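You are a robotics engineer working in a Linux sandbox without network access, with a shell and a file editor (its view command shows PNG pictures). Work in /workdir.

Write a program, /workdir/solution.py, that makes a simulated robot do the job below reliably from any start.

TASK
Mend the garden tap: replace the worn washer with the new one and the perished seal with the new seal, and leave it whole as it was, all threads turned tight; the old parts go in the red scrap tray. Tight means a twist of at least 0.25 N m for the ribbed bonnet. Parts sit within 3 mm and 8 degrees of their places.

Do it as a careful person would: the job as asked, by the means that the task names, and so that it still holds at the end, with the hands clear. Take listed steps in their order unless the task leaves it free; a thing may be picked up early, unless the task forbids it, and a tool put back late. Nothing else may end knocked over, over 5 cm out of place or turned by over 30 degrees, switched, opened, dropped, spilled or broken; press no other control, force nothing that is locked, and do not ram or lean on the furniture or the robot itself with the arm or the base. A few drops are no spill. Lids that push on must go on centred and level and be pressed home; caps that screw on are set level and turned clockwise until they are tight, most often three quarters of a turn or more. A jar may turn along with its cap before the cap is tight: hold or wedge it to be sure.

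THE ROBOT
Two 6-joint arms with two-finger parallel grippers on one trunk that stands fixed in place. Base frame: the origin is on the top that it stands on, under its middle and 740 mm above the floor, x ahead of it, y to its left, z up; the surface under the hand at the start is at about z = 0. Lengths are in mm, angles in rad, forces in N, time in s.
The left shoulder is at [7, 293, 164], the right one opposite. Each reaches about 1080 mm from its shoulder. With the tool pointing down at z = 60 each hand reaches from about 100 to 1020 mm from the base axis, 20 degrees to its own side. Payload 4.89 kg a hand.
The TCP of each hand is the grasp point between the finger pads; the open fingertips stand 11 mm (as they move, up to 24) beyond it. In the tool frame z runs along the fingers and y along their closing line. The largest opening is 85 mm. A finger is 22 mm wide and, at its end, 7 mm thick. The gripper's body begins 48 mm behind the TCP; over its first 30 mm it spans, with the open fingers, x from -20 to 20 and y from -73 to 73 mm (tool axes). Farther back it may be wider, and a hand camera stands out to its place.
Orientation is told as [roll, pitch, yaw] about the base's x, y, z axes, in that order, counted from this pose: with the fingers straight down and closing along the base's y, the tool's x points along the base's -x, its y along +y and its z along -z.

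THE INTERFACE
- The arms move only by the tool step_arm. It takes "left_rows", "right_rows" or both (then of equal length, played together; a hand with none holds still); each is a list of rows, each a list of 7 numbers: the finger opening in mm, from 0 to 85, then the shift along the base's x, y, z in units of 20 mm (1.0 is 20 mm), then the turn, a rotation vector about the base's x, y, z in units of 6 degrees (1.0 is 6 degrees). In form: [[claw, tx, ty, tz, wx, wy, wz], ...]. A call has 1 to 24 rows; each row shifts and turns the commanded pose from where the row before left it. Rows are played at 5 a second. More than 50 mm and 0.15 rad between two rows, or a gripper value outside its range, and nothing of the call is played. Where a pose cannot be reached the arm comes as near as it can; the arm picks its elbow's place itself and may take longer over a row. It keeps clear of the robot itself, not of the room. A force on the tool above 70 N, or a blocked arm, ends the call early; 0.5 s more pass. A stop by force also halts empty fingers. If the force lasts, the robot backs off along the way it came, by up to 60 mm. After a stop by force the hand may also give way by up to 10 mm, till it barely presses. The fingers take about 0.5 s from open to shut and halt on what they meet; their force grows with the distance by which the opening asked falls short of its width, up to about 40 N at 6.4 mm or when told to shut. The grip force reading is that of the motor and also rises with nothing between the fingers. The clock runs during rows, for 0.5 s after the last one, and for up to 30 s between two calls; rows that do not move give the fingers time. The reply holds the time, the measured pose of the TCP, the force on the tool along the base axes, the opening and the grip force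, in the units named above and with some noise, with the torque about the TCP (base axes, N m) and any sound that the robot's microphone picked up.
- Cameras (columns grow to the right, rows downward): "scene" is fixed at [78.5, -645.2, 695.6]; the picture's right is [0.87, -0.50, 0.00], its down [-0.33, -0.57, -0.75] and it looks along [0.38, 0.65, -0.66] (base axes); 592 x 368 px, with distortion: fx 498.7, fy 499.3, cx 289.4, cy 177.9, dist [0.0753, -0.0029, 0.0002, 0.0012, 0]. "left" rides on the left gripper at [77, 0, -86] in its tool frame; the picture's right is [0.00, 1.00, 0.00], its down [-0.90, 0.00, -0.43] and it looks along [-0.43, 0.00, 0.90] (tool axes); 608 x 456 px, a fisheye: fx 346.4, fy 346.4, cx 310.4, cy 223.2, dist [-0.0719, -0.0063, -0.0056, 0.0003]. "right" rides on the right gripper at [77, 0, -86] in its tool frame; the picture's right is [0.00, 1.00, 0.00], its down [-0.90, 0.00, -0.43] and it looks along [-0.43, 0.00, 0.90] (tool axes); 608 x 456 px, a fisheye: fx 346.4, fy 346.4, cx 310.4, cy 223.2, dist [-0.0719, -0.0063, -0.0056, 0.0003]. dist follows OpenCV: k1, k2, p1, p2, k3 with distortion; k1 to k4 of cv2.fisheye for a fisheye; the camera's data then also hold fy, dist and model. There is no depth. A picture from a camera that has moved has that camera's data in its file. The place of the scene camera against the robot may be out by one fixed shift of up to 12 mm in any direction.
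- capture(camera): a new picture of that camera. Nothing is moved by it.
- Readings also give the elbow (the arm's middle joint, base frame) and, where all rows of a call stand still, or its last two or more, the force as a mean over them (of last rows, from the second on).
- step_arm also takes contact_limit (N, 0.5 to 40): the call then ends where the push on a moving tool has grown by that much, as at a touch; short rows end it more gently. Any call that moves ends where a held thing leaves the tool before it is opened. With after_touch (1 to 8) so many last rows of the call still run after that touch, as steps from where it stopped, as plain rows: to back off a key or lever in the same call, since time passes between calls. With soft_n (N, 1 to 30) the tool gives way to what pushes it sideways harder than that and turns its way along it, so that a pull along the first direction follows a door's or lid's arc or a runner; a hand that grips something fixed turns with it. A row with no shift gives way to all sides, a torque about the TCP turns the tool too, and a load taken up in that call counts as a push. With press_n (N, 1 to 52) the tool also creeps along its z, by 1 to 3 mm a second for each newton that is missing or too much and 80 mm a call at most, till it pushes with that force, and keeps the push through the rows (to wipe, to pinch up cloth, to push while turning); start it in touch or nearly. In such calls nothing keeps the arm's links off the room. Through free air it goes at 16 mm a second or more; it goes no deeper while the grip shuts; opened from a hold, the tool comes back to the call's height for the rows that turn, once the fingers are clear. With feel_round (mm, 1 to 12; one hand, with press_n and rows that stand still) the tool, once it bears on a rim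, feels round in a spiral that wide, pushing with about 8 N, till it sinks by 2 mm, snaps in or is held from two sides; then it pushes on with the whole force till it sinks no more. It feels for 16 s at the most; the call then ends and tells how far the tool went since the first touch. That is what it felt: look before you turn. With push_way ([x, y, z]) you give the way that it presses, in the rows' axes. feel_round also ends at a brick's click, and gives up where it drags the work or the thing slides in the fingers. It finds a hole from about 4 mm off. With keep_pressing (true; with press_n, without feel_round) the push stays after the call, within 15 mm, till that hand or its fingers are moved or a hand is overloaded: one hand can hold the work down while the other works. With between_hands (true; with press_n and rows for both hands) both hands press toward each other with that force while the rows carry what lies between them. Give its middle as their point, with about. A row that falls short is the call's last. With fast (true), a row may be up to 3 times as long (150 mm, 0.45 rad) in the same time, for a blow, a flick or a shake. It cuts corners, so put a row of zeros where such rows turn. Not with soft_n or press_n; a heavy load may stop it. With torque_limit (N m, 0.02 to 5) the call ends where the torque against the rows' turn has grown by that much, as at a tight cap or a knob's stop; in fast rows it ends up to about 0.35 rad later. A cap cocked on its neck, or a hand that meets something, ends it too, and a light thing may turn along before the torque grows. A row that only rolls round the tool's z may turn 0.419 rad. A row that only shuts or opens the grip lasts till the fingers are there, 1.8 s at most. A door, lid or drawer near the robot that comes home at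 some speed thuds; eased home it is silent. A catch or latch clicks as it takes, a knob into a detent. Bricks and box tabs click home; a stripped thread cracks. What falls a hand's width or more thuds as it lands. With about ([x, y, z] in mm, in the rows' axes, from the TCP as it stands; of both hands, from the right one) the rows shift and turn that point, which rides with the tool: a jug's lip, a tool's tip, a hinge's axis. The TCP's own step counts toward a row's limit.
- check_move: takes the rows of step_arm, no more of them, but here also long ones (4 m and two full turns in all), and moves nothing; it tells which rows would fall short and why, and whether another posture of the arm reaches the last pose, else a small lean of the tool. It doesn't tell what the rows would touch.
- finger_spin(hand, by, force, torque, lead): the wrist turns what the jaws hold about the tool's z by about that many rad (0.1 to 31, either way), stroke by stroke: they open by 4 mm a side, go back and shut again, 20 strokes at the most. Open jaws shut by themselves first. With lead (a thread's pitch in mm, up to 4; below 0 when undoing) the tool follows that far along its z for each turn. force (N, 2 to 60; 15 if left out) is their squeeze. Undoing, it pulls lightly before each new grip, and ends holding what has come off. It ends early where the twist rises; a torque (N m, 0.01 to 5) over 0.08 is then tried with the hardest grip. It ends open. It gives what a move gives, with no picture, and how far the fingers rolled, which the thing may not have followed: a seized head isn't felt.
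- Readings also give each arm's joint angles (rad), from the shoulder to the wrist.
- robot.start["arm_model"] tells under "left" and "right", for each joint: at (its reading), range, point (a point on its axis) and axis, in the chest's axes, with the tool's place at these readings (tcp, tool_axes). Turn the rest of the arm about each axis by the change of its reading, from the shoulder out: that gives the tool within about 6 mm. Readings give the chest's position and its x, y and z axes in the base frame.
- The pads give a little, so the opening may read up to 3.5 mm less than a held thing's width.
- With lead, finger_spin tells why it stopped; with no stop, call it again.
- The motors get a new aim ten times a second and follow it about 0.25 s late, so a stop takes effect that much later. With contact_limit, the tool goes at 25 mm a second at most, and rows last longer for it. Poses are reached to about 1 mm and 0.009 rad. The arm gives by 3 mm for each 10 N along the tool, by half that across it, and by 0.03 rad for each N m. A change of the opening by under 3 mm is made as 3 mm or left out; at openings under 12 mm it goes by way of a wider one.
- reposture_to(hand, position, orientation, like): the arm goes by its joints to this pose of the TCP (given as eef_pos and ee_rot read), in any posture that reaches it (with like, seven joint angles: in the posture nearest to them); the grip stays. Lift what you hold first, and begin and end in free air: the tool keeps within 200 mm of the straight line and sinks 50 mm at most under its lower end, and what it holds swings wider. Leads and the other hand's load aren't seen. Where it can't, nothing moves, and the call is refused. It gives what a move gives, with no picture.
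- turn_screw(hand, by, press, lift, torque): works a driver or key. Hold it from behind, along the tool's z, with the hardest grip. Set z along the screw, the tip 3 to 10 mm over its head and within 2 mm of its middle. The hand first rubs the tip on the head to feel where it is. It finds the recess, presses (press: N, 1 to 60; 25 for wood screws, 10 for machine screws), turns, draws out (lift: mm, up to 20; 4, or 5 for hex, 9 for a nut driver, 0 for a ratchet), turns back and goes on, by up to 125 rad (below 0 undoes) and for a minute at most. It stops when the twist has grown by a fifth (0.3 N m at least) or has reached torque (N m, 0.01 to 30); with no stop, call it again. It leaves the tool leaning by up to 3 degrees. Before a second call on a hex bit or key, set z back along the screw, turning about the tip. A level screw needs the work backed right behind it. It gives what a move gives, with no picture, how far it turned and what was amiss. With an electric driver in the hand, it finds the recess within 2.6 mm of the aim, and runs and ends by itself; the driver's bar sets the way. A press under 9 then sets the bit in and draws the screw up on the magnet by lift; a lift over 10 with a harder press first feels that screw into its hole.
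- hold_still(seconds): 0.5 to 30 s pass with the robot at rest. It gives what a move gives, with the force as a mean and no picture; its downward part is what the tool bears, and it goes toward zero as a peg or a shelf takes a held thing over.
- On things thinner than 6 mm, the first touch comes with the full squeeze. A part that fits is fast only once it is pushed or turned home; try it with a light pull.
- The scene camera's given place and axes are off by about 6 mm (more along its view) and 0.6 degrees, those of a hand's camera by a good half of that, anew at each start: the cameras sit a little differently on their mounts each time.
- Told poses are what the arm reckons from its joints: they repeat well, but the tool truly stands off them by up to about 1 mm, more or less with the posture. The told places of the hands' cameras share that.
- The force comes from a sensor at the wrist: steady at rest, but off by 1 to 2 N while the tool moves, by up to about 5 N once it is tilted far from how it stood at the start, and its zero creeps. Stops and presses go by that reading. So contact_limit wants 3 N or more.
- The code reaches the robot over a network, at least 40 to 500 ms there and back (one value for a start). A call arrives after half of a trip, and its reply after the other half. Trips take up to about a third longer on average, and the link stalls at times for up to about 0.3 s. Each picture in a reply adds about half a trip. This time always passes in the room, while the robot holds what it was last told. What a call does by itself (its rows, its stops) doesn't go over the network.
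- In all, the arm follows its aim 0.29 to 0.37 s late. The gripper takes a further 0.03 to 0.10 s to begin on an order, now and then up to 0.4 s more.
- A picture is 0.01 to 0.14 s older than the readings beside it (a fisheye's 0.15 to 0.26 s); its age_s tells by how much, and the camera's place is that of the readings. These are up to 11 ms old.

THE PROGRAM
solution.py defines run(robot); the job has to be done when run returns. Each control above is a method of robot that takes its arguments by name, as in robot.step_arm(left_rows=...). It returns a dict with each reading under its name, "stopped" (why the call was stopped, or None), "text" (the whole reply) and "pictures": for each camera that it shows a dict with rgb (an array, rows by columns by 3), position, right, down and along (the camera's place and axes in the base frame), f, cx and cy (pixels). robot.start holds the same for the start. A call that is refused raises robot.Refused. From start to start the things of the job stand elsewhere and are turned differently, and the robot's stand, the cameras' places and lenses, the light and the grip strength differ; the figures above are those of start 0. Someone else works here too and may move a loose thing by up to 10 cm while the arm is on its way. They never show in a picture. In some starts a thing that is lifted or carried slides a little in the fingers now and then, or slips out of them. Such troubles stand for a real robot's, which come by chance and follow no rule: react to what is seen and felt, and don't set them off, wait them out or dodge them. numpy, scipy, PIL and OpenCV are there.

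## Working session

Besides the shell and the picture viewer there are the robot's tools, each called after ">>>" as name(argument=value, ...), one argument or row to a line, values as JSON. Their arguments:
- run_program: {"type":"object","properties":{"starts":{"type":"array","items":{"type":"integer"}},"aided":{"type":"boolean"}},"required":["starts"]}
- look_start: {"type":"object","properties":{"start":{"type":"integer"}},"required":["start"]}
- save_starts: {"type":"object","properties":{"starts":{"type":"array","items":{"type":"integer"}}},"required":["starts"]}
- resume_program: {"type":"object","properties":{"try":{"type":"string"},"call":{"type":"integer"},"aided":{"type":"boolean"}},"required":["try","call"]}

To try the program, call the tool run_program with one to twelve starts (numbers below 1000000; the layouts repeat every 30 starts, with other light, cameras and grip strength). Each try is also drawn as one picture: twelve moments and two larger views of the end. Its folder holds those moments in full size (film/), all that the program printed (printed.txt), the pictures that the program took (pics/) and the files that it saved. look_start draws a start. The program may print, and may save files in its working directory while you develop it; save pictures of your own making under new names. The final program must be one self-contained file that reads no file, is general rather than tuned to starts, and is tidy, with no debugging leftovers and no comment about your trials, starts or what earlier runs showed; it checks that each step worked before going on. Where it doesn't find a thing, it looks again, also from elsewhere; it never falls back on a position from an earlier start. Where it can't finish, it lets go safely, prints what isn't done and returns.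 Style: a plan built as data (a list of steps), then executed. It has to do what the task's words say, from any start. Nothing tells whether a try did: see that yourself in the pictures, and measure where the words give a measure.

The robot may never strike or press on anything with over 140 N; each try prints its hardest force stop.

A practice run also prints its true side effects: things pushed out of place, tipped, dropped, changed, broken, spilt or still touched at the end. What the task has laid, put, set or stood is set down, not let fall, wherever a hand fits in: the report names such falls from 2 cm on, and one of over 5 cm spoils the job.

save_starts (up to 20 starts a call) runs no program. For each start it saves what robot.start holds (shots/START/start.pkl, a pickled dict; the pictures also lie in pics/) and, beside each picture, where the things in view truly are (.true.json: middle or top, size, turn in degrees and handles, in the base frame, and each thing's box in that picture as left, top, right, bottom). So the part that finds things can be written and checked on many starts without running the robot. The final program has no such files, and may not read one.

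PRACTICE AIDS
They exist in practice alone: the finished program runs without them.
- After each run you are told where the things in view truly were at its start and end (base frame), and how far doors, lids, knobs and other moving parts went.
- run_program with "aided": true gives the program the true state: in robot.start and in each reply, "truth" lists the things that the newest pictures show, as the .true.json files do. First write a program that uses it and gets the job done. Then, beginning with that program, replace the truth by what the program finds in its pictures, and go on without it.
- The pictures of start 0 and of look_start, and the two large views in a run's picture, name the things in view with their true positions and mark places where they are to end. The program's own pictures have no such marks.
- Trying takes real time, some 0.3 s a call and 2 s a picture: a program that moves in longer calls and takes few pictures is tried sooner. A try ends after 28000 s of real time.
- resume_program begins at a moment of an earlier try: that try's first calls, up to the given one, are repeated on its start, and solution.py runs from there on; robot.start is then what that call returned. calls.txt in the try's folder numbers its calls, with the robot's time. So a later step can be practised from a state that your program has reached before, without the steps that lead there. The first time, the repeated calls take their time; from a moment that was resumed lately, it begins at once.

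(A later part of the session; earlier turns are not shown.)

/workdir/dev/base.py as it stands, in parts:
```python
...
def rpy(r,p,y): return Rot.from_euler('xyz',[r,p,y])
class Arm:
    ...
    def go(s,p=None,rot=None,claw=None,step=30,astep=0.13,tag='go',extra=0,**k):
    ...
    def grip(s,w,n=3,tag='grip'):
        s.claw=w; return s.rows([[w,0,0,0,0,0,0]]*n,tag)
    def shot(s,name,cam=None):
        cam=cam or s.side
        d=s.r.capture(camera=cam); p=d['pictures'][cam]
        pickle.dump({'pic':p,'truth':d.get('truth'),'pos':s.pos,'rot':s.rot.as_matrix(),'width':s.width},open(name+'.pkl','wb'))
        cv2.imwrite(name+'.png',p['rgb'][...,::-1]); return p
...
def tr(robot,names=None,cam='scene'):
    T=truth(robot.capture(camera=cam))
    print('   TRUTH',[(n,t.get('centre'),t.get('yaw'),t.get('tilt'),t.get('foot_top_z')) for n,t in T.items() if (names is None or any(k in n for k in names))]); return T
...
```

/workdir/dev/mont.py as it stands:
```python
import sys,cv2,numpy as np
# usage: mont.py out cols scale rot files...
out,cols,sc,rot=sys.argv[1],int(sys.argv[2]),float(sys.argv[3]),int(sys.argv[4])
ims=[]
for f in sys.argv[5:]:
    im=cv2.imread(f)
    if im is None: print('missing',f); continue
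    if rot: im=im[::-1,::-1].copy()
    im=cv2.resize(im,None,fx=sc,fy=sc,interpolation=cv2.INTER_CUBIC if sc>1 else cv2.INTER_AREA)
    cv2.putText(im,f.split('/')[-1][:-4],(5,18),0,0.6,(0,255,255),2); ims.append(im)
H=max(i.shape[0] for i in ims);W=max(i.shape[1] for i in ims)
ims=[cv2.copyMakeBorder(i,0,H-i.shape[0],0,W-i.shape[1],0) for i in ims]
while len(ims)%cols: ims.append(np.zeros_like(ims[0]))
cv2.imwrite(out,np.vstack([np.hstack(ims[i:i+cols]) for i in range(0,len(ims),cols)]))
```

```bash
cd /workdir; R=runs/007_start0; head -32 $R/printed.txt | cut -c1-150; tail -1 $R/calls.txt; python3 dev/mont.py v/a.png 3 1 1 $R/{c0,c2,c3,c4,c5,c6}.png
```

```text
go right t 227.3 pos [267.6 -50.2 120.7] rot [0.0, 0.002, -2.829] F [-0.3 -1.  -0.6] T [ 0.14 -0.03  0.  ] w 52.1 gf 0.1 stop None
roll right t 229.9 pos [267.7 -50.3 120.5] rot [-0.004, 0.002, 0.623] F [ 0.2 -0.3 -0.1] T [0.05 0.05 0.01] w 52.1 gf 0.1 stop None
roll right t 232.0 pos [267.7 -50.3 120.7] rot [-0.005, 0.002, -1.377] F [-0.4 -0.1 -0.8] T [ 0.03 -0.05  0.01] w 52.1 gf 0.1 stop None
go right t 234.0 pos [267.8 -50.3 120.6] rot [0.0, -0.002, -2.004] F [-0.2 -0.2 -0.8] T [ 0.03 -0.02 -0.01] w 52.1 gf 0.1 stop None
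grip right t 235.9 pos [267.9 -50.3 120.7] rot [0.0, -0.002, -2.004] F [-0.3 -0.1 -1.2] T [ 0.02 -0.04 -0.01] w 38.8 gf 39.4 stop None
pull right t 237.5 pos [267.9 -50.3 120.7] rot [0.0, -0.002, -2.004] F [ 0.3  0.3 -7.6] T [ 0.03 -0.02  0.01] w 38.8 gf 39.8 stop None
roll right t 239.6 pos [268.2 -50.3 121.2] rot [0.0, -0.002, -1.006] F [ 0.5  0.1 -7.2] T [0.04 0.   0.  ] w 38.8 gf 39.7 stop None
roll right t 241.6 pos [268.4 -50.  121.6] rot [0.0, -0.002, -0.002] F [ 0.   0.4 -7.4] T [ 0.05 -0.04 -0.01] w 38.8 gf 38.9 stop None
roll right t 243.7 pos [268.3 -49.7 121.6] rot [0.0, -0.001, 0.995] F [-0.4  0.5 -7.3] T [ 0.02 -0.05 -0.01] w 38.8 gf 39.0 stop None
roll right t 245.7 pos [268.  -49.6 121.9] rot [0.0, -0.002, 1.995] F [ 0.2  0.2 -7.7] T [-0.01  0.05 -0.02] w 38.8 gf 39.9 stop None
roll right t 247.8 pos [267.7 -49.9 122.4] rot [0.0, -0.002, 2.998] F [ 0.4 -1.5 -7.1] T [ 0.22  0.05 -0.01] w 38.8 gf 39.7 stop None
   TRUTH [('brass spindle', [268.0, -50.0, 125.0], -90.0, 0, [95.0, 155.0]), ('ribbed bonnet', [268.0, -50.0, 117.0], 35.0, 0, [98.0, 135.0])]
grip right t 250.6 pos [267.7 -49.9 122.4] rot [0.0, -0.002, 2.998] F [ 0.3 -1.3 -0.5] T [0.18 0.05 0.01] w 52.1 gf 0.0 stop None
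roll right t 254.2 pos [267.7 -50.2 123.7] rot [-0.004, -0.002, -2.0] F [-0.1 -0.6 -0.6] T [0.08 0.   0.01] w 52.1 gf 0.0 stop None
go right t 255.5 pos [267.7 -50.2 123.7] rot [-0.004, -0.002, -1.999] F [-0.4 -0.3 -0.8] T [ 0.05 -0.04  0.  ] w 52.1 gf 0.2 stop None
grip right t 257.4 pos [268.1 -50.4 123.8] rot [-0.005, -0.002, -1.997] F [-0.3 -0.4 -0.4] T [ 0.04 -0.03  0.  ] w 37.4 gf 39.1 stop None
pull right t 259.0 pos [268.1 -50.4 123.8] rot [-0.005, -0.002, -1.997] F [ 0.   0.  -3.5] T [ 0.06 -0.05 -0.01] w 37.4 gf 39.6 stop None
roll right t 261.1 pos [268.3 -50.2 124.2] rot [-0.004, 0.0, -1.004] F [ 0.9  0.  -7. ] T [ 0.11 -0.03 -0.01] w 37.4 gf 39.4 stop None
roll right t 263.1 pos [268.5 -49.8 124.6] rot [-0.004, 0.0, -0.002] F [ 0.6 -0.6 -7.3] T [ 0.2   0.04 -0.01] w 37.4 gf 39.5 stop None
roll right t 265.2 pos [268.3 -49.7 124.8] rot [-0.002, 0.0, 0.995] F [-0.1  0.1 -7.7] T [ 0.11  0.03 -0.01] w 37.4 gf 39.0 stop None
roll right t 267.2 pos [268.4 -49.7 126.9] rot [-0.002, -0.002, 2.0] F [-1.4  0.  -2. ] T [ 0.   -0.05  0.02] w 37.4 gf 39.7 stop None
pull right t 268.9 pos [268.4 -49.6 128.3] rot [-0.002, 0.0, 1.998] F [-0.3  0.  -2.6] T [-0.01 -0.02 -0.01] w 37.4 gf 39.6 stop None
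roll right t 270.9 pos [268.3 -49.6 128.6] rot [0.0, -0.002, 2.997] F [-0.1 -0.3 -1.5] T [0.02 0.02 0.01] w 37.4 gf 39.2 stop None
pull right t 272.6 pos [268.3 -49.7 129.8] rot [0.0, -0.002, 2.997] F [-0.4 -0.8 -2.2] T [ 0.11 -0.03  0.  ] w 37.4 gf 38.9 stop None
pull right t 274.2 pos [268.2 -49.8 131.7] rot [0.0, -0.002, 2.997] F [ 0.2 -0.6 -1.9] T [0.08 0.05 0.02] w 37.4 gf 39.6 stop None
   TRUTH [('brass spindle', [268.0, -50.0, 125.0], -90.0, 0, [95.0, 155.0]), ('ribbed bonnet', [269.0, -50.0, 124.0], -39.0, 0, [106.0, 143.0])]
go right t 277.2 pos [267.9 -49.9 141.2] rot [0.0, -0.002, 2.997] F [-0.4 -1.1 -1.9] T [ 0.17 -0.05  0.  ] w 37.4 gf 39.3 stop None
go right t 280.1 pos [268.3 -50.3 201.7] rot [0.0, -0.002, 2.997] F [-0.6 -0.3 -2.4] T [ 0.06 -0.08 -0.01] w 37.4 gf 39.8 stop None
   TRUTH [('brass spindle', [268.0, -50.0, 125.0], -90.0, 0, [95.0, 155.0]), ('ribbed bonnet', [269.0, -50.0, 194.0], -39.0, 0, [176.0, 213.0])]
roll right t 283.9 pos [268.4 -50.4 201.6] rot [-0.002, 0.0, 0.0] F [-0.4 -0.8 -2.1] T [ 0.1  -0.04  0.01] w 37.4 gf 39.2 stop None
go right t 286.5 pos [ 379.8 -230.4  201.4] rot [-0.002, 0.0, 0.0] F [ 0.1 -0.8 -1.6] T [0.1  0.01 0.02] w 37.4 gf 39.6 stop None
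go right t 288.8 pos [ 380.3 -230.2   36.4] rot [-0.002, 0.0, 0.0] F [ 0.4 -0.5 -1.5] T [0.07 0.06 0.02] w 37.4 gf 39.7 stop None
157 314.8 s capture
```

View /workdir/v/a.png

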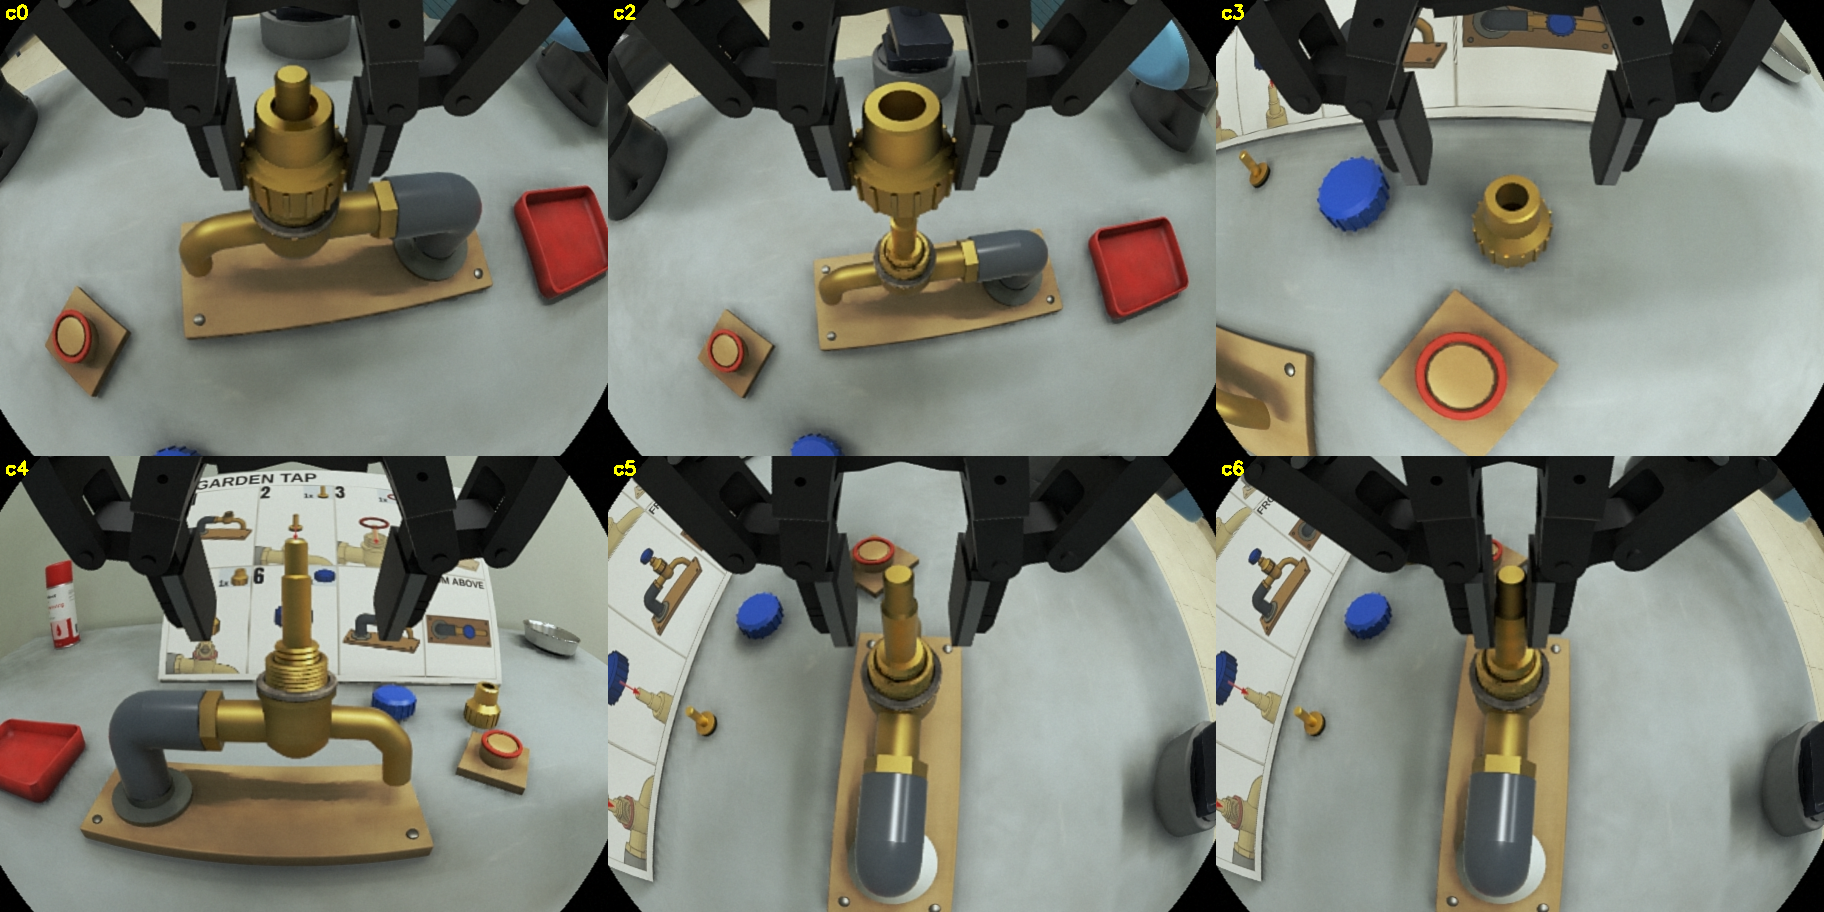

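```bash
cd /workdir; cat >> dev/base.py <<'EOF'
def fine(A,p,n=3):
    p=np.array(p,float); A.go(p)
    for i in range(n):
        e=p-A.pos
        if np.abs(e[:2]).max()<0.25: break
        A.go(A.cp+[e[0],e[1],0],tag='fine')
def down(A,z,step=2,lim=3,tag='down'):
    A.go([A.cp[0],A.cp[1],z],step=step,contact_limit=lim,tag=tag)
def up(A,z,step=20,**k): A.go([A.cp[0],A.cp[1],z],step=step,**k)
def side(A,name):
    A.go([230,-50,200],rpy(0,-0.8,0),claw=85); A.go([240,-50,120]); A.shot(name); A.go([230,-50,200])
EOF
cat > dev/e5.py <<'EOF'
def run(robot):
    A=Arm(robot,'right'); Y=rpy(0,0,-1.57); Z=rpy(0,0,0)
    up(A,215,8); A.shot('d0'); tr(robot,['spindle','worn'])
    A.go([220,-240,215],Z); A.go([220,-240,65]); down(A,45); A.grip(35); A.shot('d1'); up(A,110); A.shot('d2'); tr(robot,['spindle'])
    up(A,200); side(A,'d3')
    A.go([268,-50,200],Y,claw=30); A.go([268,-50,150]); A.shot('d4'); fine(A,[268,-50,132]); A.grip(0,4); A.shot('d5')
    up(A,145,3,contact_limit=8); up(A,180); A.shot('d6')
    A.go([288,225,180],Z); A.go([288,225,60]); down(A,30); A.grip(25); up(A,180); tr(robot,['worn'])
    A.go([340,-50,160],Z,claw=60); A.shot('d7'); A.go([340,-50,200]); side(A,'d8')
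    A.go([268,-50,200],Y,claw=50); fine(A,[268,-50,110]); A.shot('d9')
    for w in (40,36,33): A.grip(w,3); A.shot(f'e{w}')
    up(A,125,2,contact_limit=8); A.shot('e1'); tr(robot,['perished']); up(A,180); A.shot('e2')
    A.go([288,175,180],Z); A.go([288,175,40]); down(A,20); A.grip(45); up(A,120); A.shot('e3'); tr(robot,['perished','worn']); up(A,200)
    A.go([427,-39,200],claw=30); fine(A,[427,-39,44]); A.shot('g0'); A.grip(0,4); A.shot('g1'); up(A,190)
    A.go([268,-50,190],Y); fine(A,[268,-50,155]); A.shot('g2'); down(A,125); tr(robot,['new washer']); A.shot('g3'); A.grip(25); up(A,200); tr(robot,['new washer'])
    A.go([307,-209,200],Z,claw=50); fine(A,[307,-209,41]); A.shot('i0'); A.grip(35); A.shot('i1'); up(A,55,3); A.shot('i2'); up(A,190)
    A.go([268,-50,190],Y); fine(A,[268,-50,135]); A.shot('i3'); down(A,105); tr(robot,['new']); A.shot('i4'); A.grip(48); up(A,200); tr(robot,['new']); A.shot('i5')
EOF
cat dev/base.py dev/e5.py > solution.py
```

```text
(no output)
```

>>> resume_program(
  try="007_start0",
  call=157,
  aided=true,
)

```text
start 0: the program ran to its end; ended at 490 s after 111 calls; force stops 0; side effects: none; picture: runs/008_start0/film.png
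truly, at the start (base frame, mm): new washer middle [427.0, -39.0, 16.0], turned 81.0 degrees; new seal middle [307.0, -209.0, 21.0], turned -127.0 degrees; ribbed bonnet middle [268.0, -50.0, 110.0], turned -90.0 degrees; blue handwheel middle [268.0, -50.0, 152.0], turned -90.0 degrees; perished seal middle [268.0, -50.0, 90.0], turned -90.0 degrees; tap scrap top [288.0, 200.0, 4.0], turned -90.0 degrees; garden tap leaflet middle [560.0, -97.0, 133.0], turned -92.0 degrees; red scrap tray middle [288.0, 200.0, 11.0], turned -90.0 degrees; single bobbin block middle [307.0, -209.0, 11.0], turned -127.0 degrees
truly, at the end (base frame, mm): new washer middle [268.0, -51.0, 104.0], turned -7.0 degrees; new seal middle [307.0, -210.0, 21.0], turned -127.0 degrees; brass spindle middle [221.0, -240.0, 30.0], turned -1.0 degrees; ribbed bonnet middle [380.0, -230.0, 19.0], turned 150.0 degrees; blue handwheel middle [400.0, -140.0, 11.0], turned -90.0 degrees; worn washer middle [287.0, 224.0, 20.0], turned 0.0 degrees; perished seal middle [267.0, -50.0, 98.0], turned -90.0 degrees; tap scrap top [288.0, 200.0, 4.0], turned -90.0 degrees; single bobbin block middle [307.0, -209.0, 11.0], turned -127.0 degrees; garden tap leaflet middle [560.0, -97.0, 133.0], turned -92.0 degrees; red scrap tray middle [288.0, 200.0, 11.0], turned -90.0 degrees; lid middle [678.0, 430.0, 153.0], turned -90.0 degrees; penetrating oil can middle [678.0, 430.0, 81.0], turned -90.0 degrees
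 [-0.002, -0.005, -0.005] F [ 0.2 -0.9  0.4] T [0.14 0.03 0.01] w 50.4 gf 0.0 stop None
fine right t 463.4 pos [ 306.5 -209.6   41. ] rot [-0.002, -0.005, -0.005] F [-0.4 -1.   0. ] T [ 0.14 -0.04  0.  ] w 50.4 gf 0.0 stop None
grip right t 466.1 pos [ 306.6 -209.6   41. ] rot [-0.002, -0.005, -0.005] F [-0.1 -0.8  0.1] T [ 0.12 -0.01  0.01] w 37.4 gf 10.7 stop None
go right t 468.3 pos [ 306.4 -209.5   52.7] rot [0.0, -0.007, -0.006] F [ 0.  -0.6 -0.2] T [0.09 0.02 0.  ] w 33.9 gf 0.2 stop stopped in row 5 (right hand): the held thing left the tool; the commanded pose is now the measured one
      ['stopped in row 5 (right hand): the held thing left the tool; the commanded pose is now the measured one']
go right t 471.3 pos [ 305.8 -209.6  189.5] rot [-0.002, -0.005, -0.005] F [-0.1 -1.1 -1. ] T [0.16 0.   0.02] w 33.9 gf 0.0 stop None
go right t 475.0 pos [267.5 -49.7 190.1] rot [-0.003, 0.0, -1.567] F [ 0.2 -0.4 -0.9] T [0.07 0.05 0.01] w 33.9 gf 0.1 stop None
go right t 476.4 pos [267.7 -49.6 134.9] rot [-0.005, 0.0, -1.565] F [ 0.5 -0.4 -0.4] T [0.07 0.1  0.01] w 33.9 gf 0.1 stop None
fine right t 477.6 pos [267.7 -49.6 135.1] rot [-0.003, 0.002, -1.567] F [ 0.4 -0.3 -0.2] T [0.06 0.08 0.01] w 33.9 gf 0.1 stop None
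fine right t 478.9 pos [268.6 -50.2 135. ] rot [-0.003, 0.002, -1.565] F [ 0.6 -0.6 -0.7] T [0.1  0.11 0.  ] w 33.9 gf 0.1 stop None
fine right t 480.1 pos [267.2 -50.7 135.1] rot [-0.003, 0.002, -1.567] F [ 0.6 -0.1 -0.3] T [0.02 0.11 0.02] w 33.9 gf 0.1 stop None
down right t 483.4 pos [268.3 -50.3 121.9] rot [-0.003, 0.0, -1.565] F [ 1.7  0.  -1.3] T [0.02 0.1  0.02] w 33.9 gf 0.5 stop stopped in row 9 (right hand): the force on the tool changed by as much as was asked; the commanded pose now lies on the row's line, as far along as the tool got
      ["stopped in row 9 (right hand): the force on the tool changed by as much as was asked; the commanded pose now lies on the row's line, as far along as the tool got"]
   TRUTH [('new washer', [268.0, -51.0, 104.0], -7.0, 0, [88.0, 121.0]), ('new seal', [307.0, -210.0, 21.0], -127.0, 0, [19.0, 23.0])]
grip right t 486.4 pos [267.1 -50.  122.5] rot [-0.003, 0.002, -1.567] F [ 0.6 -0.3 -0.5] T [0.05 0.11 0.02] w 47.9 gf 0.0 stop None
go right t 488.3 pos [266.8 -50.6 200.6] rot [-0.003, 0.002, -1.567] F [-0.1 -0.4 -1.1] T [0.08 0.   0.  ] w 47.9 gf 0.2 stop None
   TRUTH [('new washer', [268.0, -51.0, 104.0], -7.0, 0, [88.0, 121.0]), ('new seal', [307.0, -210.0, 21.0], -127.0, 0, [19.0, 23.0])]
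```

```bash
cd /workdir; R=runs/008_start0; grep -v '^      \["stopped' $R/printed.txt | sed 's/rot \[[^]]*\]//; s/ T \[[^]]*\]//; s/right t//' | cut -c1-170 | head -75 | grep -v "^go.*stop None"; tail -1 $R/calls.txt; python3 dev/mont.py v/a.png 4 0.8 1 $R/{d0,d2,d3,d4,d6,d7,d8,d9,e36,e33,e1,e2,g1,i0,i1,i5}.png
```

```text
   TRUTH [('brass spindle', [267.0, -50.0, 189.0], -90.0, 1, [159.0, 219.0]), ('worn washer', [268.0, -50.0, 104.0], -90.0, 0, [88.0, 121.0])]
down  326.2 pos [ 220.9 -240.5   58.1]  F [-0.3  0.1 -0.4] w 12.2 gf 40.2 stop stopped in row 6 (right hand): the force on the tool changed by as much as was asked; the c
grip  328.1 pos [ 220.9 -240.5   58. ]  F [-0.4 -0.1 -0.2] w 35.7 gf 0.1 stop None
   TRUTH [('brass spindle', [221.0, -240.0, 30.0], -1.0, 0, [0.0, 60.0])]
fine  348.3 pos [267.3 -50.1 132.2]  F [-0.3 -0.1 -0.6] w 30.1 gf 0.0 stop None
fine  349.5 pos [268.7 -50.  132.1]  F [-0.6 -0.4 -0.3] w 30.1 gf 0.0 stop None
fine  350.8 pos [267.3 -50.3 132.1]  F [ 0.  -0.8 -0.5] w 30.1 gf 0.0 stop None
grip  352.8 pos [267.6 -50.2 132.1]  F [-0.3 -0.4 -1. ] w 7.7 gf 39.8 stop None
down  365.6 pos [287.1 224.   47.8]  F [-0.4 -0.5  0.5] w 7.7 gf 40.0 stop stopped in row 8 (right hand): the force on the tool changed by as much as was asked; the comma
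grip  367.5 pos [287.1 224.   47.8]  F [-0.7 -0.9  0.2] w 25.5 gf 0.2 stop None
   TRUTH [('worn washer', [287.0, 224.0, 20.0], 0.0, 0, [4.0, 37.0])]
fine  388.7 pos [268.  -48.9 110.6]  F [ 0.6 -0.1 -0.6] w 50.4 gf 0.0 stop None
fine  389.9 pos [268.4 -50.7 110.4]  F [ 0.  -1.  -0.7] w 50.4 gf 0.0 stop None
fine  391.2 pos [267.5 -50.  110.4]  F [-0.3 -0.3 -0.2] w 50.4 gf 0.1 stop None
grip  393.7 pos [267.5 -50.  110.4]  F [-0.5 -0.5 -0.2] w 40.2 gf 0.0 stop None
grip  396.1 pos [267.5 -50.  110.4]  F [-0.4 -0.7  0. ] w 36.8 gf 1.6 stop None
grip  398.4 pos [267.6 -50.  110.4]  F [-0.1 -0.5  0.2] w 36.8 gf 17.5 stop None
go  401.7 pos [267.9 -50.1 125.8]  F [ 1.4 -0.9 -0.1] w 31.8 gf 0.9 stop stopped in row 8 (right hand): the held thing left the tool; the commanded pose is now the measur
      ['stopped in row 8 (right hand): the held thing left the tool; the commanded pose is now the measured one']
   TRUTH [('perished seal', [266.0, -51.0, 102.0], -89.0, 6, [98.0, 106.0])]
down  413.4 pos [287.  174.8  27.6]  F [ 0.5 -0.1  0.4] w 31.5 gf 0.2 stop stopped in row 9 (right hand): the force on the tool changed by as much as was asked; the comma
grip  415.3 pos [287.  174.8  27.6]  F [ 0.7  0.4 -0.3] w 44.8 gf 0.1 stop None
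   TRUTH [('worn washer', [287.0, 224.0, 20.0], 0.0, 0, [4.0, 37.0]), ('perished seal', [267.0, -50.0, 98.0], -89.0, 25, [87.0, 109.0])]
fine  426.7 pos [427.3 -38.6  44.3]  F [ 0.  -1.  -1.1] w 29.7 gf 0.0 stop None
fine  428.0 pos [426.7 -39.9  44.2]  F [-0.2 -0.8 -0.5] w 29.7 gf 0.0 stop None
fine  429.2 pos [426.5 -38.4  44.2]  F [-0.6 -1.1 -0.1] w 29.7 gf 0.1 stop None
grip  432.1 pos [426.5 -38.4  44.1]  F [-0.5 -1.2 -0.2] w 8.0 gf 40.1 stop None
fine  441.7 pos [267.9 -49.3 154.6]  F [-0.1 -0.1 -1.1] w 8.0 gf 40.0 stop None
fine  442.9 pos [267.4 -50.3 154.4]  F [-0.3 -0.2 -0.7] w 8.0 gf 39.7 stop None
fine  444.2 pos [268.8 -49.7 154.2]  F [-0.6 -1.  -0.5] w 8.0 gf 39.9 stop None
down  448.4 pos [268.6 -49.7 131.7]  F [ 0.1 -0.5  0.1] w 8.0 gf 39.9 stop stopped in row 14 (right hand): the force on the tool changed by as much as was asked; the comm
   TRUTH [('new washer', [268.0, -51.0, 104.0], -8.0, 0, [88.0, 121.0])]
grip  451.4 pos [268.6 -49.7 131.7]  F [ 0.3 -0.5 -0.7] w 25.5 gf 0.1 stop None
   TRUTH [('new washer', [268.0, -51.0, 104.0], -7.0, 0, [88.0, 121.0])]
fine  461.0 pos [ 307.2 -208.6   40.9]  F [ 0.1 -1.2  0.2] w 50.4 gf 0.1 stop None
fine  462.2 pos [ 307.2 -208.7   40.9]  F [ 0.2 -0.9  0.4] w 50.4 gf 0.0 stop None
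fine  463.4 pos [ 306.5 -209.6   41. ]  F [-0.4 -1.   0. ] w 50.4 gf 0.0 stop None
grip  466.1 pos [ 306.6 -209.6   41. ]  F [-0.1 -0.8  0.1] w 37.4 gf 10.7 stop None
go  468.3 pos [ 306.4 -209.5   52.7]  F [ 0.  -0.6 -0.2] w 33.9 gf 0.2 stop stopped in row 5 (right hand): the held thing left the tool; the commanded pose is now the mea
268 489.2 s capture
```

View /workdir/v/a.png

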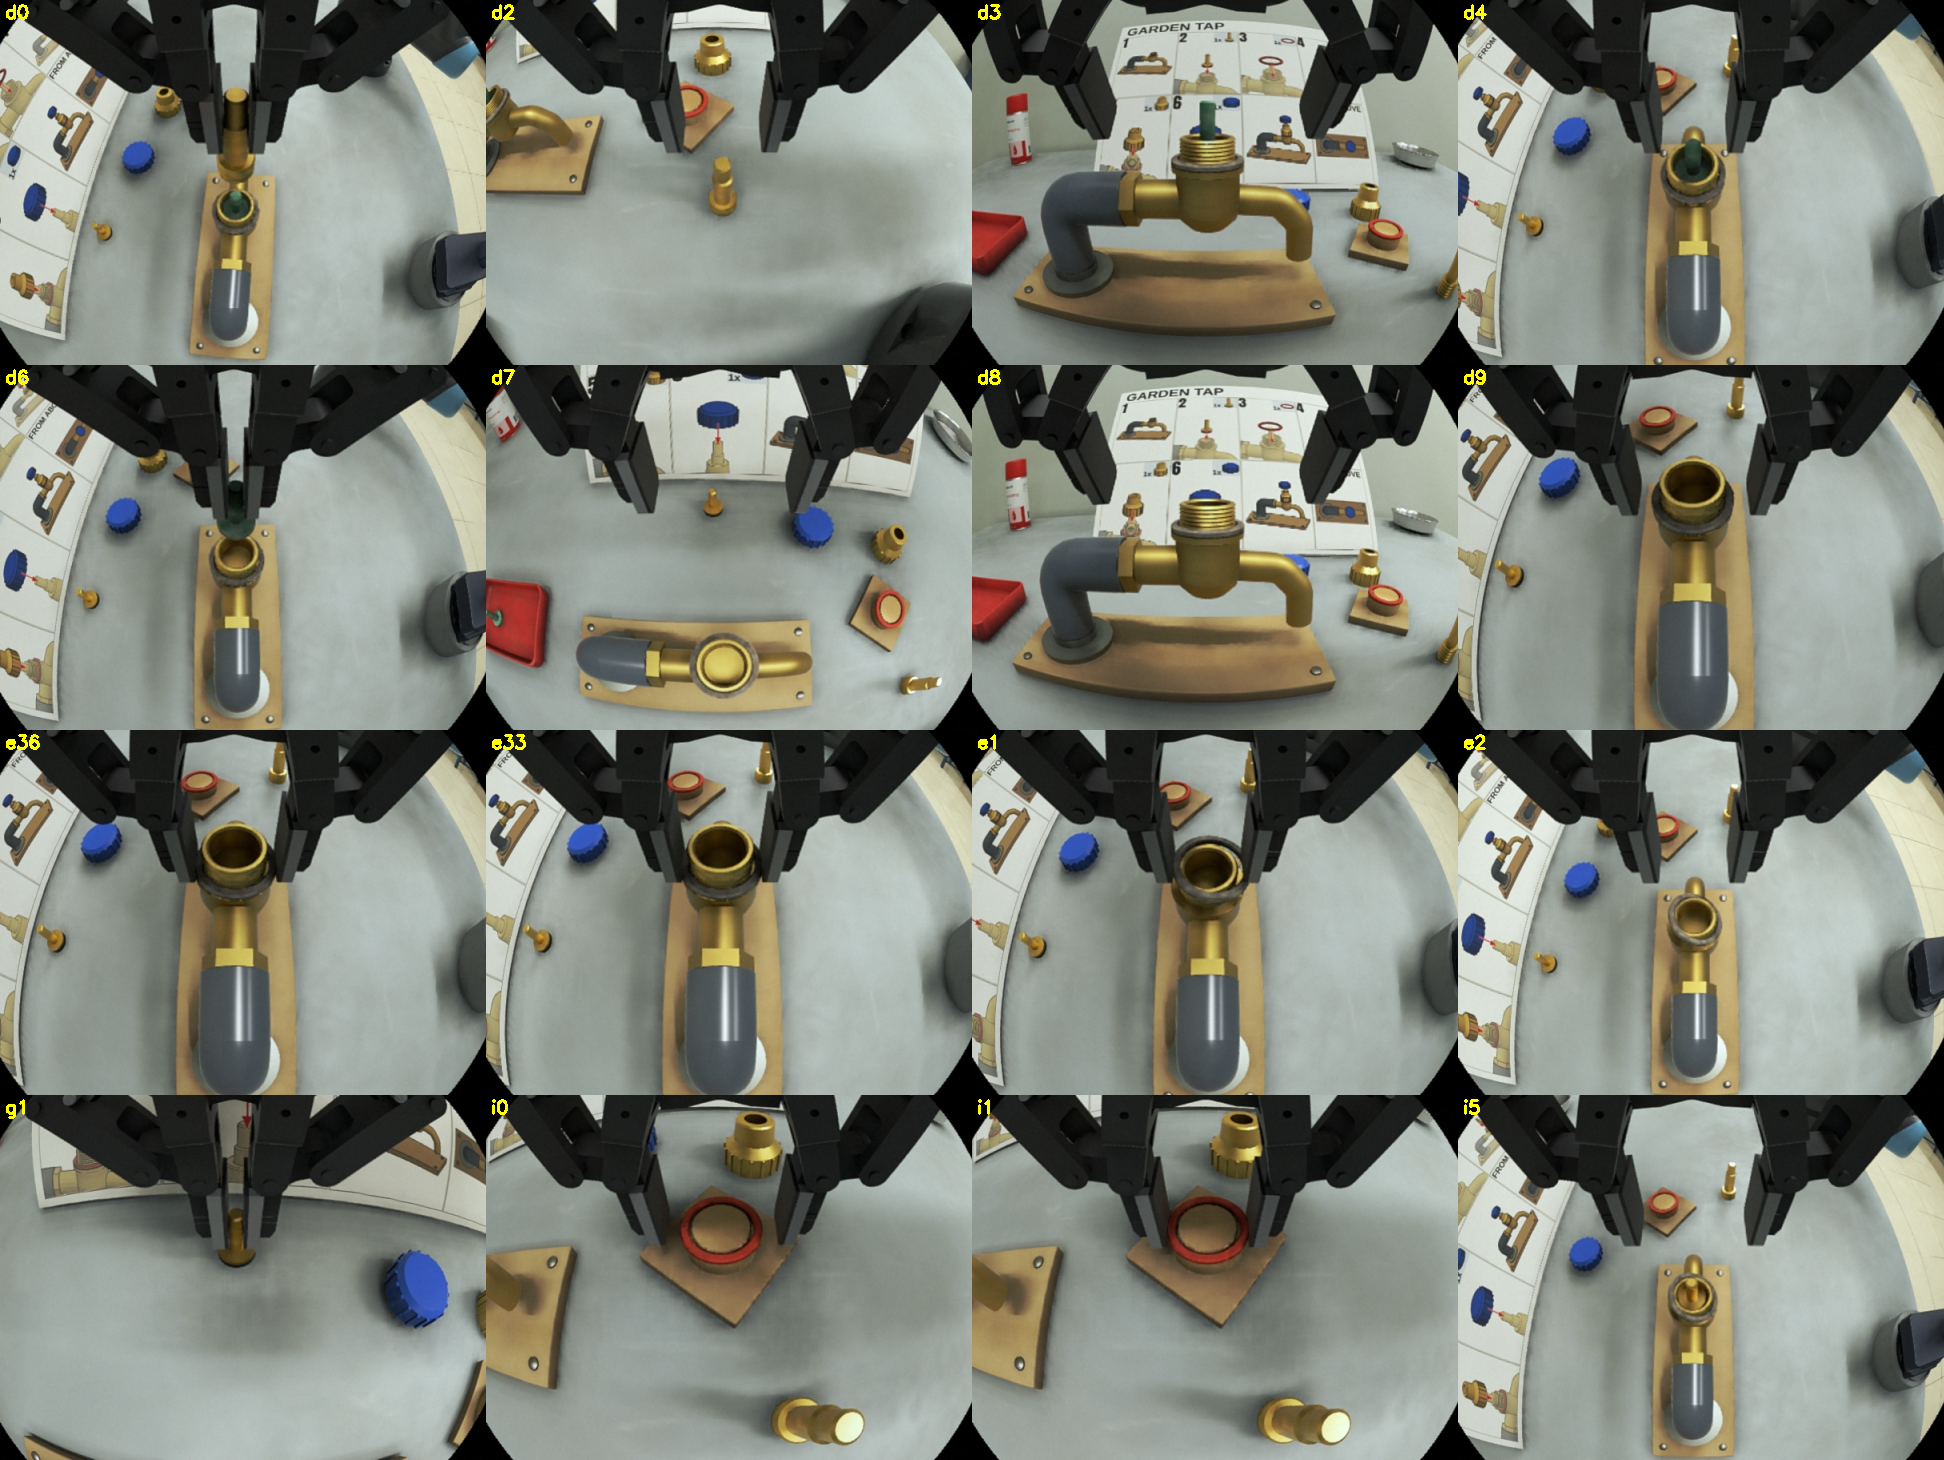

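```bash
cd /workdir; cat > dev/crop.py <<'EOF'
import sys,cv2,numpy as np
# crop.py out cols scale x0 y0 x1 y1 files (coords in the 180-turned picture)
out,cols,sc=sys.argv[1],int(sys.argv[2]),float(sys.argv[3]); x0,y0,x1,y1=map(int,sys.argv[4:8]); ims=[]
for f in sys.argv[8:]:
    im=cv2.imread(f)
    if im is None: print('missing',f); continue
    im=im[::-1,::-1][y0:y1,x0:x1].copy()
    im=(255*(im/255.)**0.7).astype(np.uint8)
    im=cv2.resize(im,None,fx=sc,fy=sc,interpolation=cv2.INTER_CUBIC)
    cv2.putText(im,f.split('/')[-1][:-4],(5,18),0,0.6,(0,255,255),2); ims.append(im)
while len(ims)%cols: ims.append(np.zeros_like(ims[0]))
cv2.imwrite(out,np.vstack([np.hstack(ims[i:i+cols]) for i in range(0,len(ims),cols)]))
EOF
R=runs/008_start0; python3 dev/crop.py v/a.png 4 2.6 210 90 380 250 $R/{e40,e36,e33,e1,i0,i1,i2,d8}.png; grep -n "" $R/calls.txt | sed -n '200,225p' | tr '\n' ';'
```

```text
200:200 387.4 s step_arm;201:201 388.7 s step_arm;202:202 389.9 s step_arm;203:203 391.2 s step_arm;204:204 391.6 s capture;205:205 393.7 s step_arm;206:206 394.1 s capture;207:207 396.1 s step_arm;208:208 396.5 s capture;209:209 398.4 s step_arm;210:210 398.7 s capture;211:211 401.7 s step_arm;212:212 402.1 s capture;213:213 402.7 s capture;214:214 404.5 s step_arm;215:215 404.9 s capture;216:216 408.8 s step_arm;217:217 410.8 s step_arm;218:218 413.4 s step_arm;219:219 415.3 s step_arm;220:220 417.3 s step_arm;221:221 417.7 s capture;222:222 418.3 s capture;223:223 420.4 s step_arm;224:224 423.2 s step_arm;225:225 425.5 s step_arm;
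```

View /workdir/v/a.png

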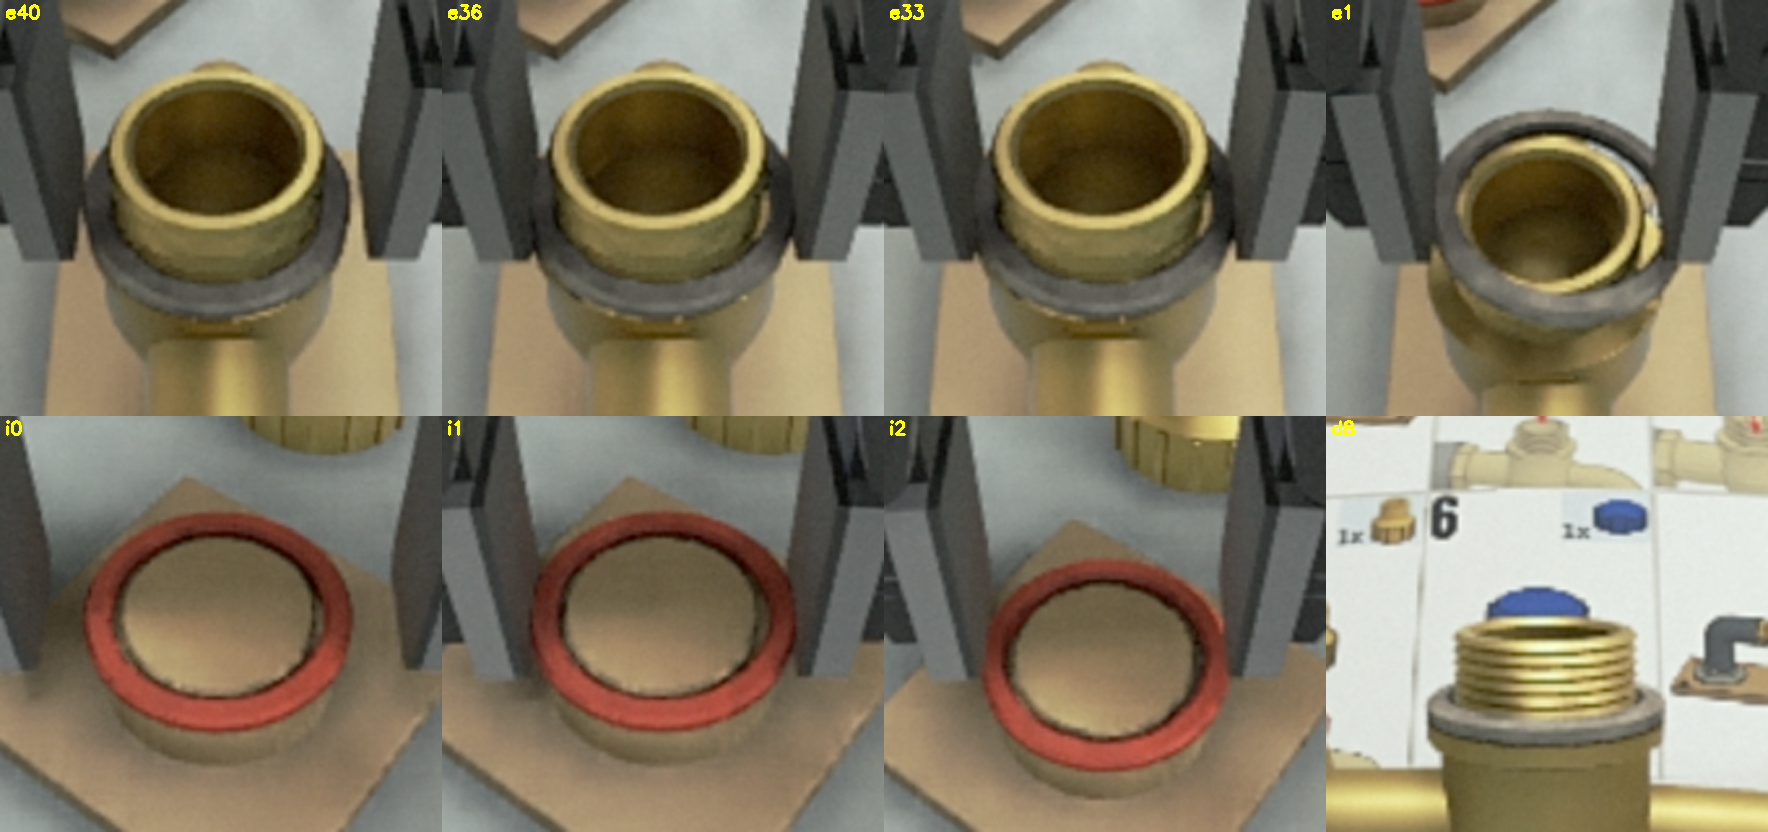

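```bash
cd /workdir; cat > dev/e6.py <<'EOF'
def run(robot):
    A=Arm(robot,'right'); Y=rpy(0,0,-1.57); Z=rpy(0,0,0); A.claw=50
    A.go([268,-50,104],Y)
    A.grip(0,4); A.shot('e0')
    for z in (107,110,114,120,128,140): up(A,z,3); tr(robot,['perished'],'right')
    A.shot('e1'); up(A,180); A.shot('e2')
    A.go([288,175,180],Z); A.shot('e2b'); tr(robot,['perished'],'right'); A.go([288,175,40]); down(A,20); A.grip(45); up(A,120); A.shot('e3'); tr(robot,['perished','worn']); up(A,200)
    A.go([307,-209,200],Z,claw=50); A.go([307,-209,36]); A.shot('i0'); A.grip(0); A.shot('i1'); up(A,55,3); A.shot('i2'); tr(robot,['new seal'],'right'); up(A,190)
    A.go([268,-50,190],Y); A.go([268,-50,135]); A.shot('i3'); down(A,95); tr(robot,['new'],'right'); A.shot('i4'); A.grip(48); up(A,200); tr(robot,['new']); A.shot('i5')
EOF
cat dev/base.py dev/e6.py > solution.py
```

```text
(no output)
```

>>> resume_program(
  try="008_start0",
  call=204,
  aided=true,
)

```text
start 0: the program ran to its end; ended at 456 s after 47 calls; force stops 0; side effects: none; picture: runs/009_start0/film.png
truly, at the start (base frame, mm): new washer middle [427.0, -39.0, 16.0], turned 81.0 degrees; new seal middle [307.0, -209.0, 21.0], turned -127.0 degrees; ribbed bonnet middle [268.0, -50.0, 110.0], turned -90.0 degrees; blue handwheel middle [268.0, -50.0, 152.0], turned -90.0 degrees; perished seal middle [268.0, -50.0, 90.0], turned -90.0 degrees; tap scrap top [288.0, 200.0, 4.0], turned -90.0 degrees; garden tap leaflet middle [560.0, -97.0, 133.0], turned -92.0 degrees; red scrap tray middle [288.0, 200.0, 11.0], turned -90.0 degrees; single bobbin block middle [307.0, -209.0, 11.0], turned -127.0 degrees
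truly, at the end (base frame, mm): new washer middle [427.0, -39.0, 16.0], turned 81.0 degrees; new seal middle [305.0, -196.0, 19.0], turned -125.0 degrees; brass spindle middle [221.0, -241.0, 30.0], turned -2.0 degrees; ribbed bonnet middle [380.0, -230.0, 19.0], turned 150.0 degrees; blue handwheel middle [400.0, -140.0, 11.0], turned -90.0 degrees; worn washer middle [288.0, 226.0, 20.0], turned -1.0 degrees; perished seal middle [267.0, -50.0, 90.0], turned -92.0 degrees; tap scrap top [288.0, 201.0, 4.0], turned -90.0 degrees; single bobbin block middle [305.0, -208.0, 11.0], turned -121.0 degrees; garden tap leaflet middle [560.0, -97.0, 133.0], turned -92.0 degrees; red scrap tray middle [288.0, 201.0, 11.0], turned -90.0 degrees; lid middle [678.0, 430.0, 153.0], turned -90.0 degrees; penetrating oil can middle [678.0, 430.0, 81.0], turned -90.0 degrees
.01] w 44.8 gf 0.1 stop None
   TRUTH [('worn washer', [288.0, 226.0, 20.0], -1.0, 0, [4.0, 37.0]), ('perished seal', [270.0, -50.0, 98.0], -85.0, 28, [87.0, 110.0])]
go right t 426.4 pos [288.4 174.5 200.1] rot [0.0, -0.002, 0.003] F [ 0.2 -0.2 -1.1] T [0.03 0.03 0.01] w 44.8 gf 0.0 stop None
go right t 430.1 pos [ 306.4 -209.1  199.3] rot [0.004, 0.004, -0.005] F [-0.1  0.7 -0.2] T [-0.11 -0.01  0.  ] w 50.0 gf 0.0 stop None
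go right t 432.3 pos [ 306.2 -208.5   36.6] rot [0.0, 0.004, -0.005] F [ 0.1 -0.9 -0.1] T [0.14 0.02 0.02] w 50.0 gf 0.0 stop None
grip right t 434.7 pos [ 306.1 -208.6   36.6] rot [0.0, 0.004, -0.005] F [ 0.2 -1.4  0. ] T [0.19 0.03 0.03] w 37.4 gf 39.1 stop None
go right t 437.9 pos [ 306.2 -208.9   55.1] rot [0.0, 0.004, -0.005] F [ 0.4 -0.3 -0.6] T [0.04 0.09 0.  ] w 0.0 gf 31.8 stop stopped in row 7 (right hand): the held thing left the tool; the commanded pose is now the measured one
      ['stopped in row 7 (right hand): the held thing left the tool; the commanded pose is now the measured one']
   TRUTH [('new seal', [305.0, -196.0, 19.0], -125.0, 30, [5.0, 33.0])]
go right t 441.5 pos [ 305.9 -209.1  189.8] rot [0.0, 0.002, -0.005] F [ 0.4 -0.2 -1. ] T [0.03 0.06 0.  ] w 0.0 gf 31.5 stop None
go right t 445.1 pos [268.9 -50.  190. ] rot [0.0, -0.003, -1.572] F [ 0.4 -0.4 -0.8] T [0.08 0.06 0.02] w 0.0 gf 32.4 stop None
go right t 446.6 pos [268.4 -51.1 135. ] rot [-0.002, -0.003, -1.572] F [-0.3  0.3  0.2] T [-0.03 -0.04  0.03] w 0.0 gf 32.2 stop None
down right t 449.5 pos [268.6 -50.7 125.9] rot [0.0, -0.003, -1.572] F [-0.2  0.5 -0.2] T [ 0.02 -0.09  0.04] w 0.0 gf 31.8 stop stopped in row 7 (right hand): the force on the tool changed by as much as was asked; the commanded pose now lies on the row's line, as far along as the tool got
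      ["stopped in row 7 (right hand): the force on the tool changed by as much as was asked; the commanded pose now lies on the row's line, as far along as the tool got"]
   TRUTH [('new washer', [427.0, -39.0, 16.0], 81.0, 0, [0.0, 33.0]), ('new seal', [305.0, -196.0, 19.0], -125.0, 30, [5.0, 33.0])]
grip right t 452.7 pos [268.5 -50.6 125.9] rot [0.0, -0.002, -1.572] F [-0.2 -0.7 -0.2] T [ 0.1  -0.01  0.01] w 47.9 gf 0.0 stop None
go right t 454.6 pos [268.4 -50.9 200.1] rot [0.0, -0.002, -1.572] F [-0.7 -0.7 -0.7] T [ 0.11 -0.1   0.  ] w 47.9 gf 0.1 stop None
   TRUTH [('new washer', [427.0, -39.0, 16.0], 81.0, 0, [0.0, 33.0]), ('new seal', [305.0, -196.0, 19.0], -125.0, 30, [5.0, 33.0])]
```

```bash
cd /workdir; R=runs/009_start0; grep -v '^      \["stopped' $R/printed.txt | sed 's/rot \[[^]]*\]//; s/right t//' | cut -c1-170 | head -20;  python3 dev/crop.py v/a.png 3 2.6 190 70 400 270 $R/{e0,e1,e2,i0,i1,i2}.png
```

```text
go  393.0 pos [267.3 -50.4 103.7]  F [ 0.  -0.8 -0.1] T [0.12 0.   0.01] w 50.4 gf 0.1 stop None
grip  395.0 pos [268.  -50.5 104.1]  F [ 0.9 -0.6  1.5] T [-0.03  0.71  0.24] w 36.4 gf 40.1 stop None
go  396.8 pos [268.1 -50.5 104.1]  F [ 1.   0.  -6.2] T [-0.01  0.46  0.21] w 36.4 gf 39.6 stop None
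   TRUTH [('perished seal', [268.0, -50.0, 90.0], -90.0, 0, [88.0, 92.0])]
go  398.7 pos [268.  -50.6 104.4]  F [  0.9   0.2 -13. ] T [-0.03  0.36  0.14] w 36.4 gf 39.8 stop None
   TRUTH [('perished seal', [268.0, -50.0, 90.0], -90.0, 0, [88.0, 92.0])]
go  400.7 pos [268.1 -50.6 104.6]  F [  3.7   2.8 -25.9] T [-0.08  0.41  0.07] w 36.4 gf 39.7 stop None
   TRUTH [('perished seal', [268.0, -50.0, 90.0], -90.0, 0, [89.0, 92.0])]
go  402.8 pos [268.2 -50.5 104.8]  F [  8.1   7.  -44.9] T [ 0.26  0.05 -0.04] w 36.8 gf 40.2 stop None
   TRUTH [('perished seal', [268.0, -50.0, 90.0], -90.0, 0, [89.0, 92.0])]
go  405.0 pos [268.2 -50.7 106.6]  F [ 11.5   9.  -58. ] T [0.2  0.27 0.02] w 36.8 gf 39.8 stop None
   TRUTH [('perished seal', [269.0, -50.0, 104.0], -90.0, 0, [102.0, 106.0])]
go  406.4 pos [267.6 -50.2 128.5]  F [-0.5 -0.5 -1.2] T [ 0.09 -0.05  0.01] w 0.0 gf 28.4 stop stopped in row 1 (right hand): the held thing left the tool; the commanded 
      ['stopped in row 1 (right hand): the held thing left the tool; the commanded pose is now the measured one']
   TRUTH [('perished seal', [270.0, -50.0, 98.0], -85.0, 28, [87.0, 110.0])]
go  409.1 pos [267.1 -50.5 179.8]  F [ 0.1 -0.7 -1.1] T [0.09 0.03 0.  ] w 0.0 gf 28.4 stop None
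go  413.5 pos [288.3 175.  179.9]  F [-0.1 -0.7 -0.4] T [ 0.11 -0.02  0.02] w 0.0 gf 28.5 stop None
   TRUTH [('perished seal', [270.0, -50.0, 98.0], -85.0, 28, [87.0, 110.0])]
go  416.7 pos [288.5 174.8  40.1]  F [ 0.2 -0.5 -0.4] T [0.09 0.03 0.03] w 0.0 gf 28.4 stop None
down  419.3 pos [288.6 174.5  28.1]  F [ 0.  -0.2  0.3] T [0.03 0.01 0.02] w 0.0 gf 30.0 stop stopped in row 9 (right hand): the force on the tool changed by as much as w
```

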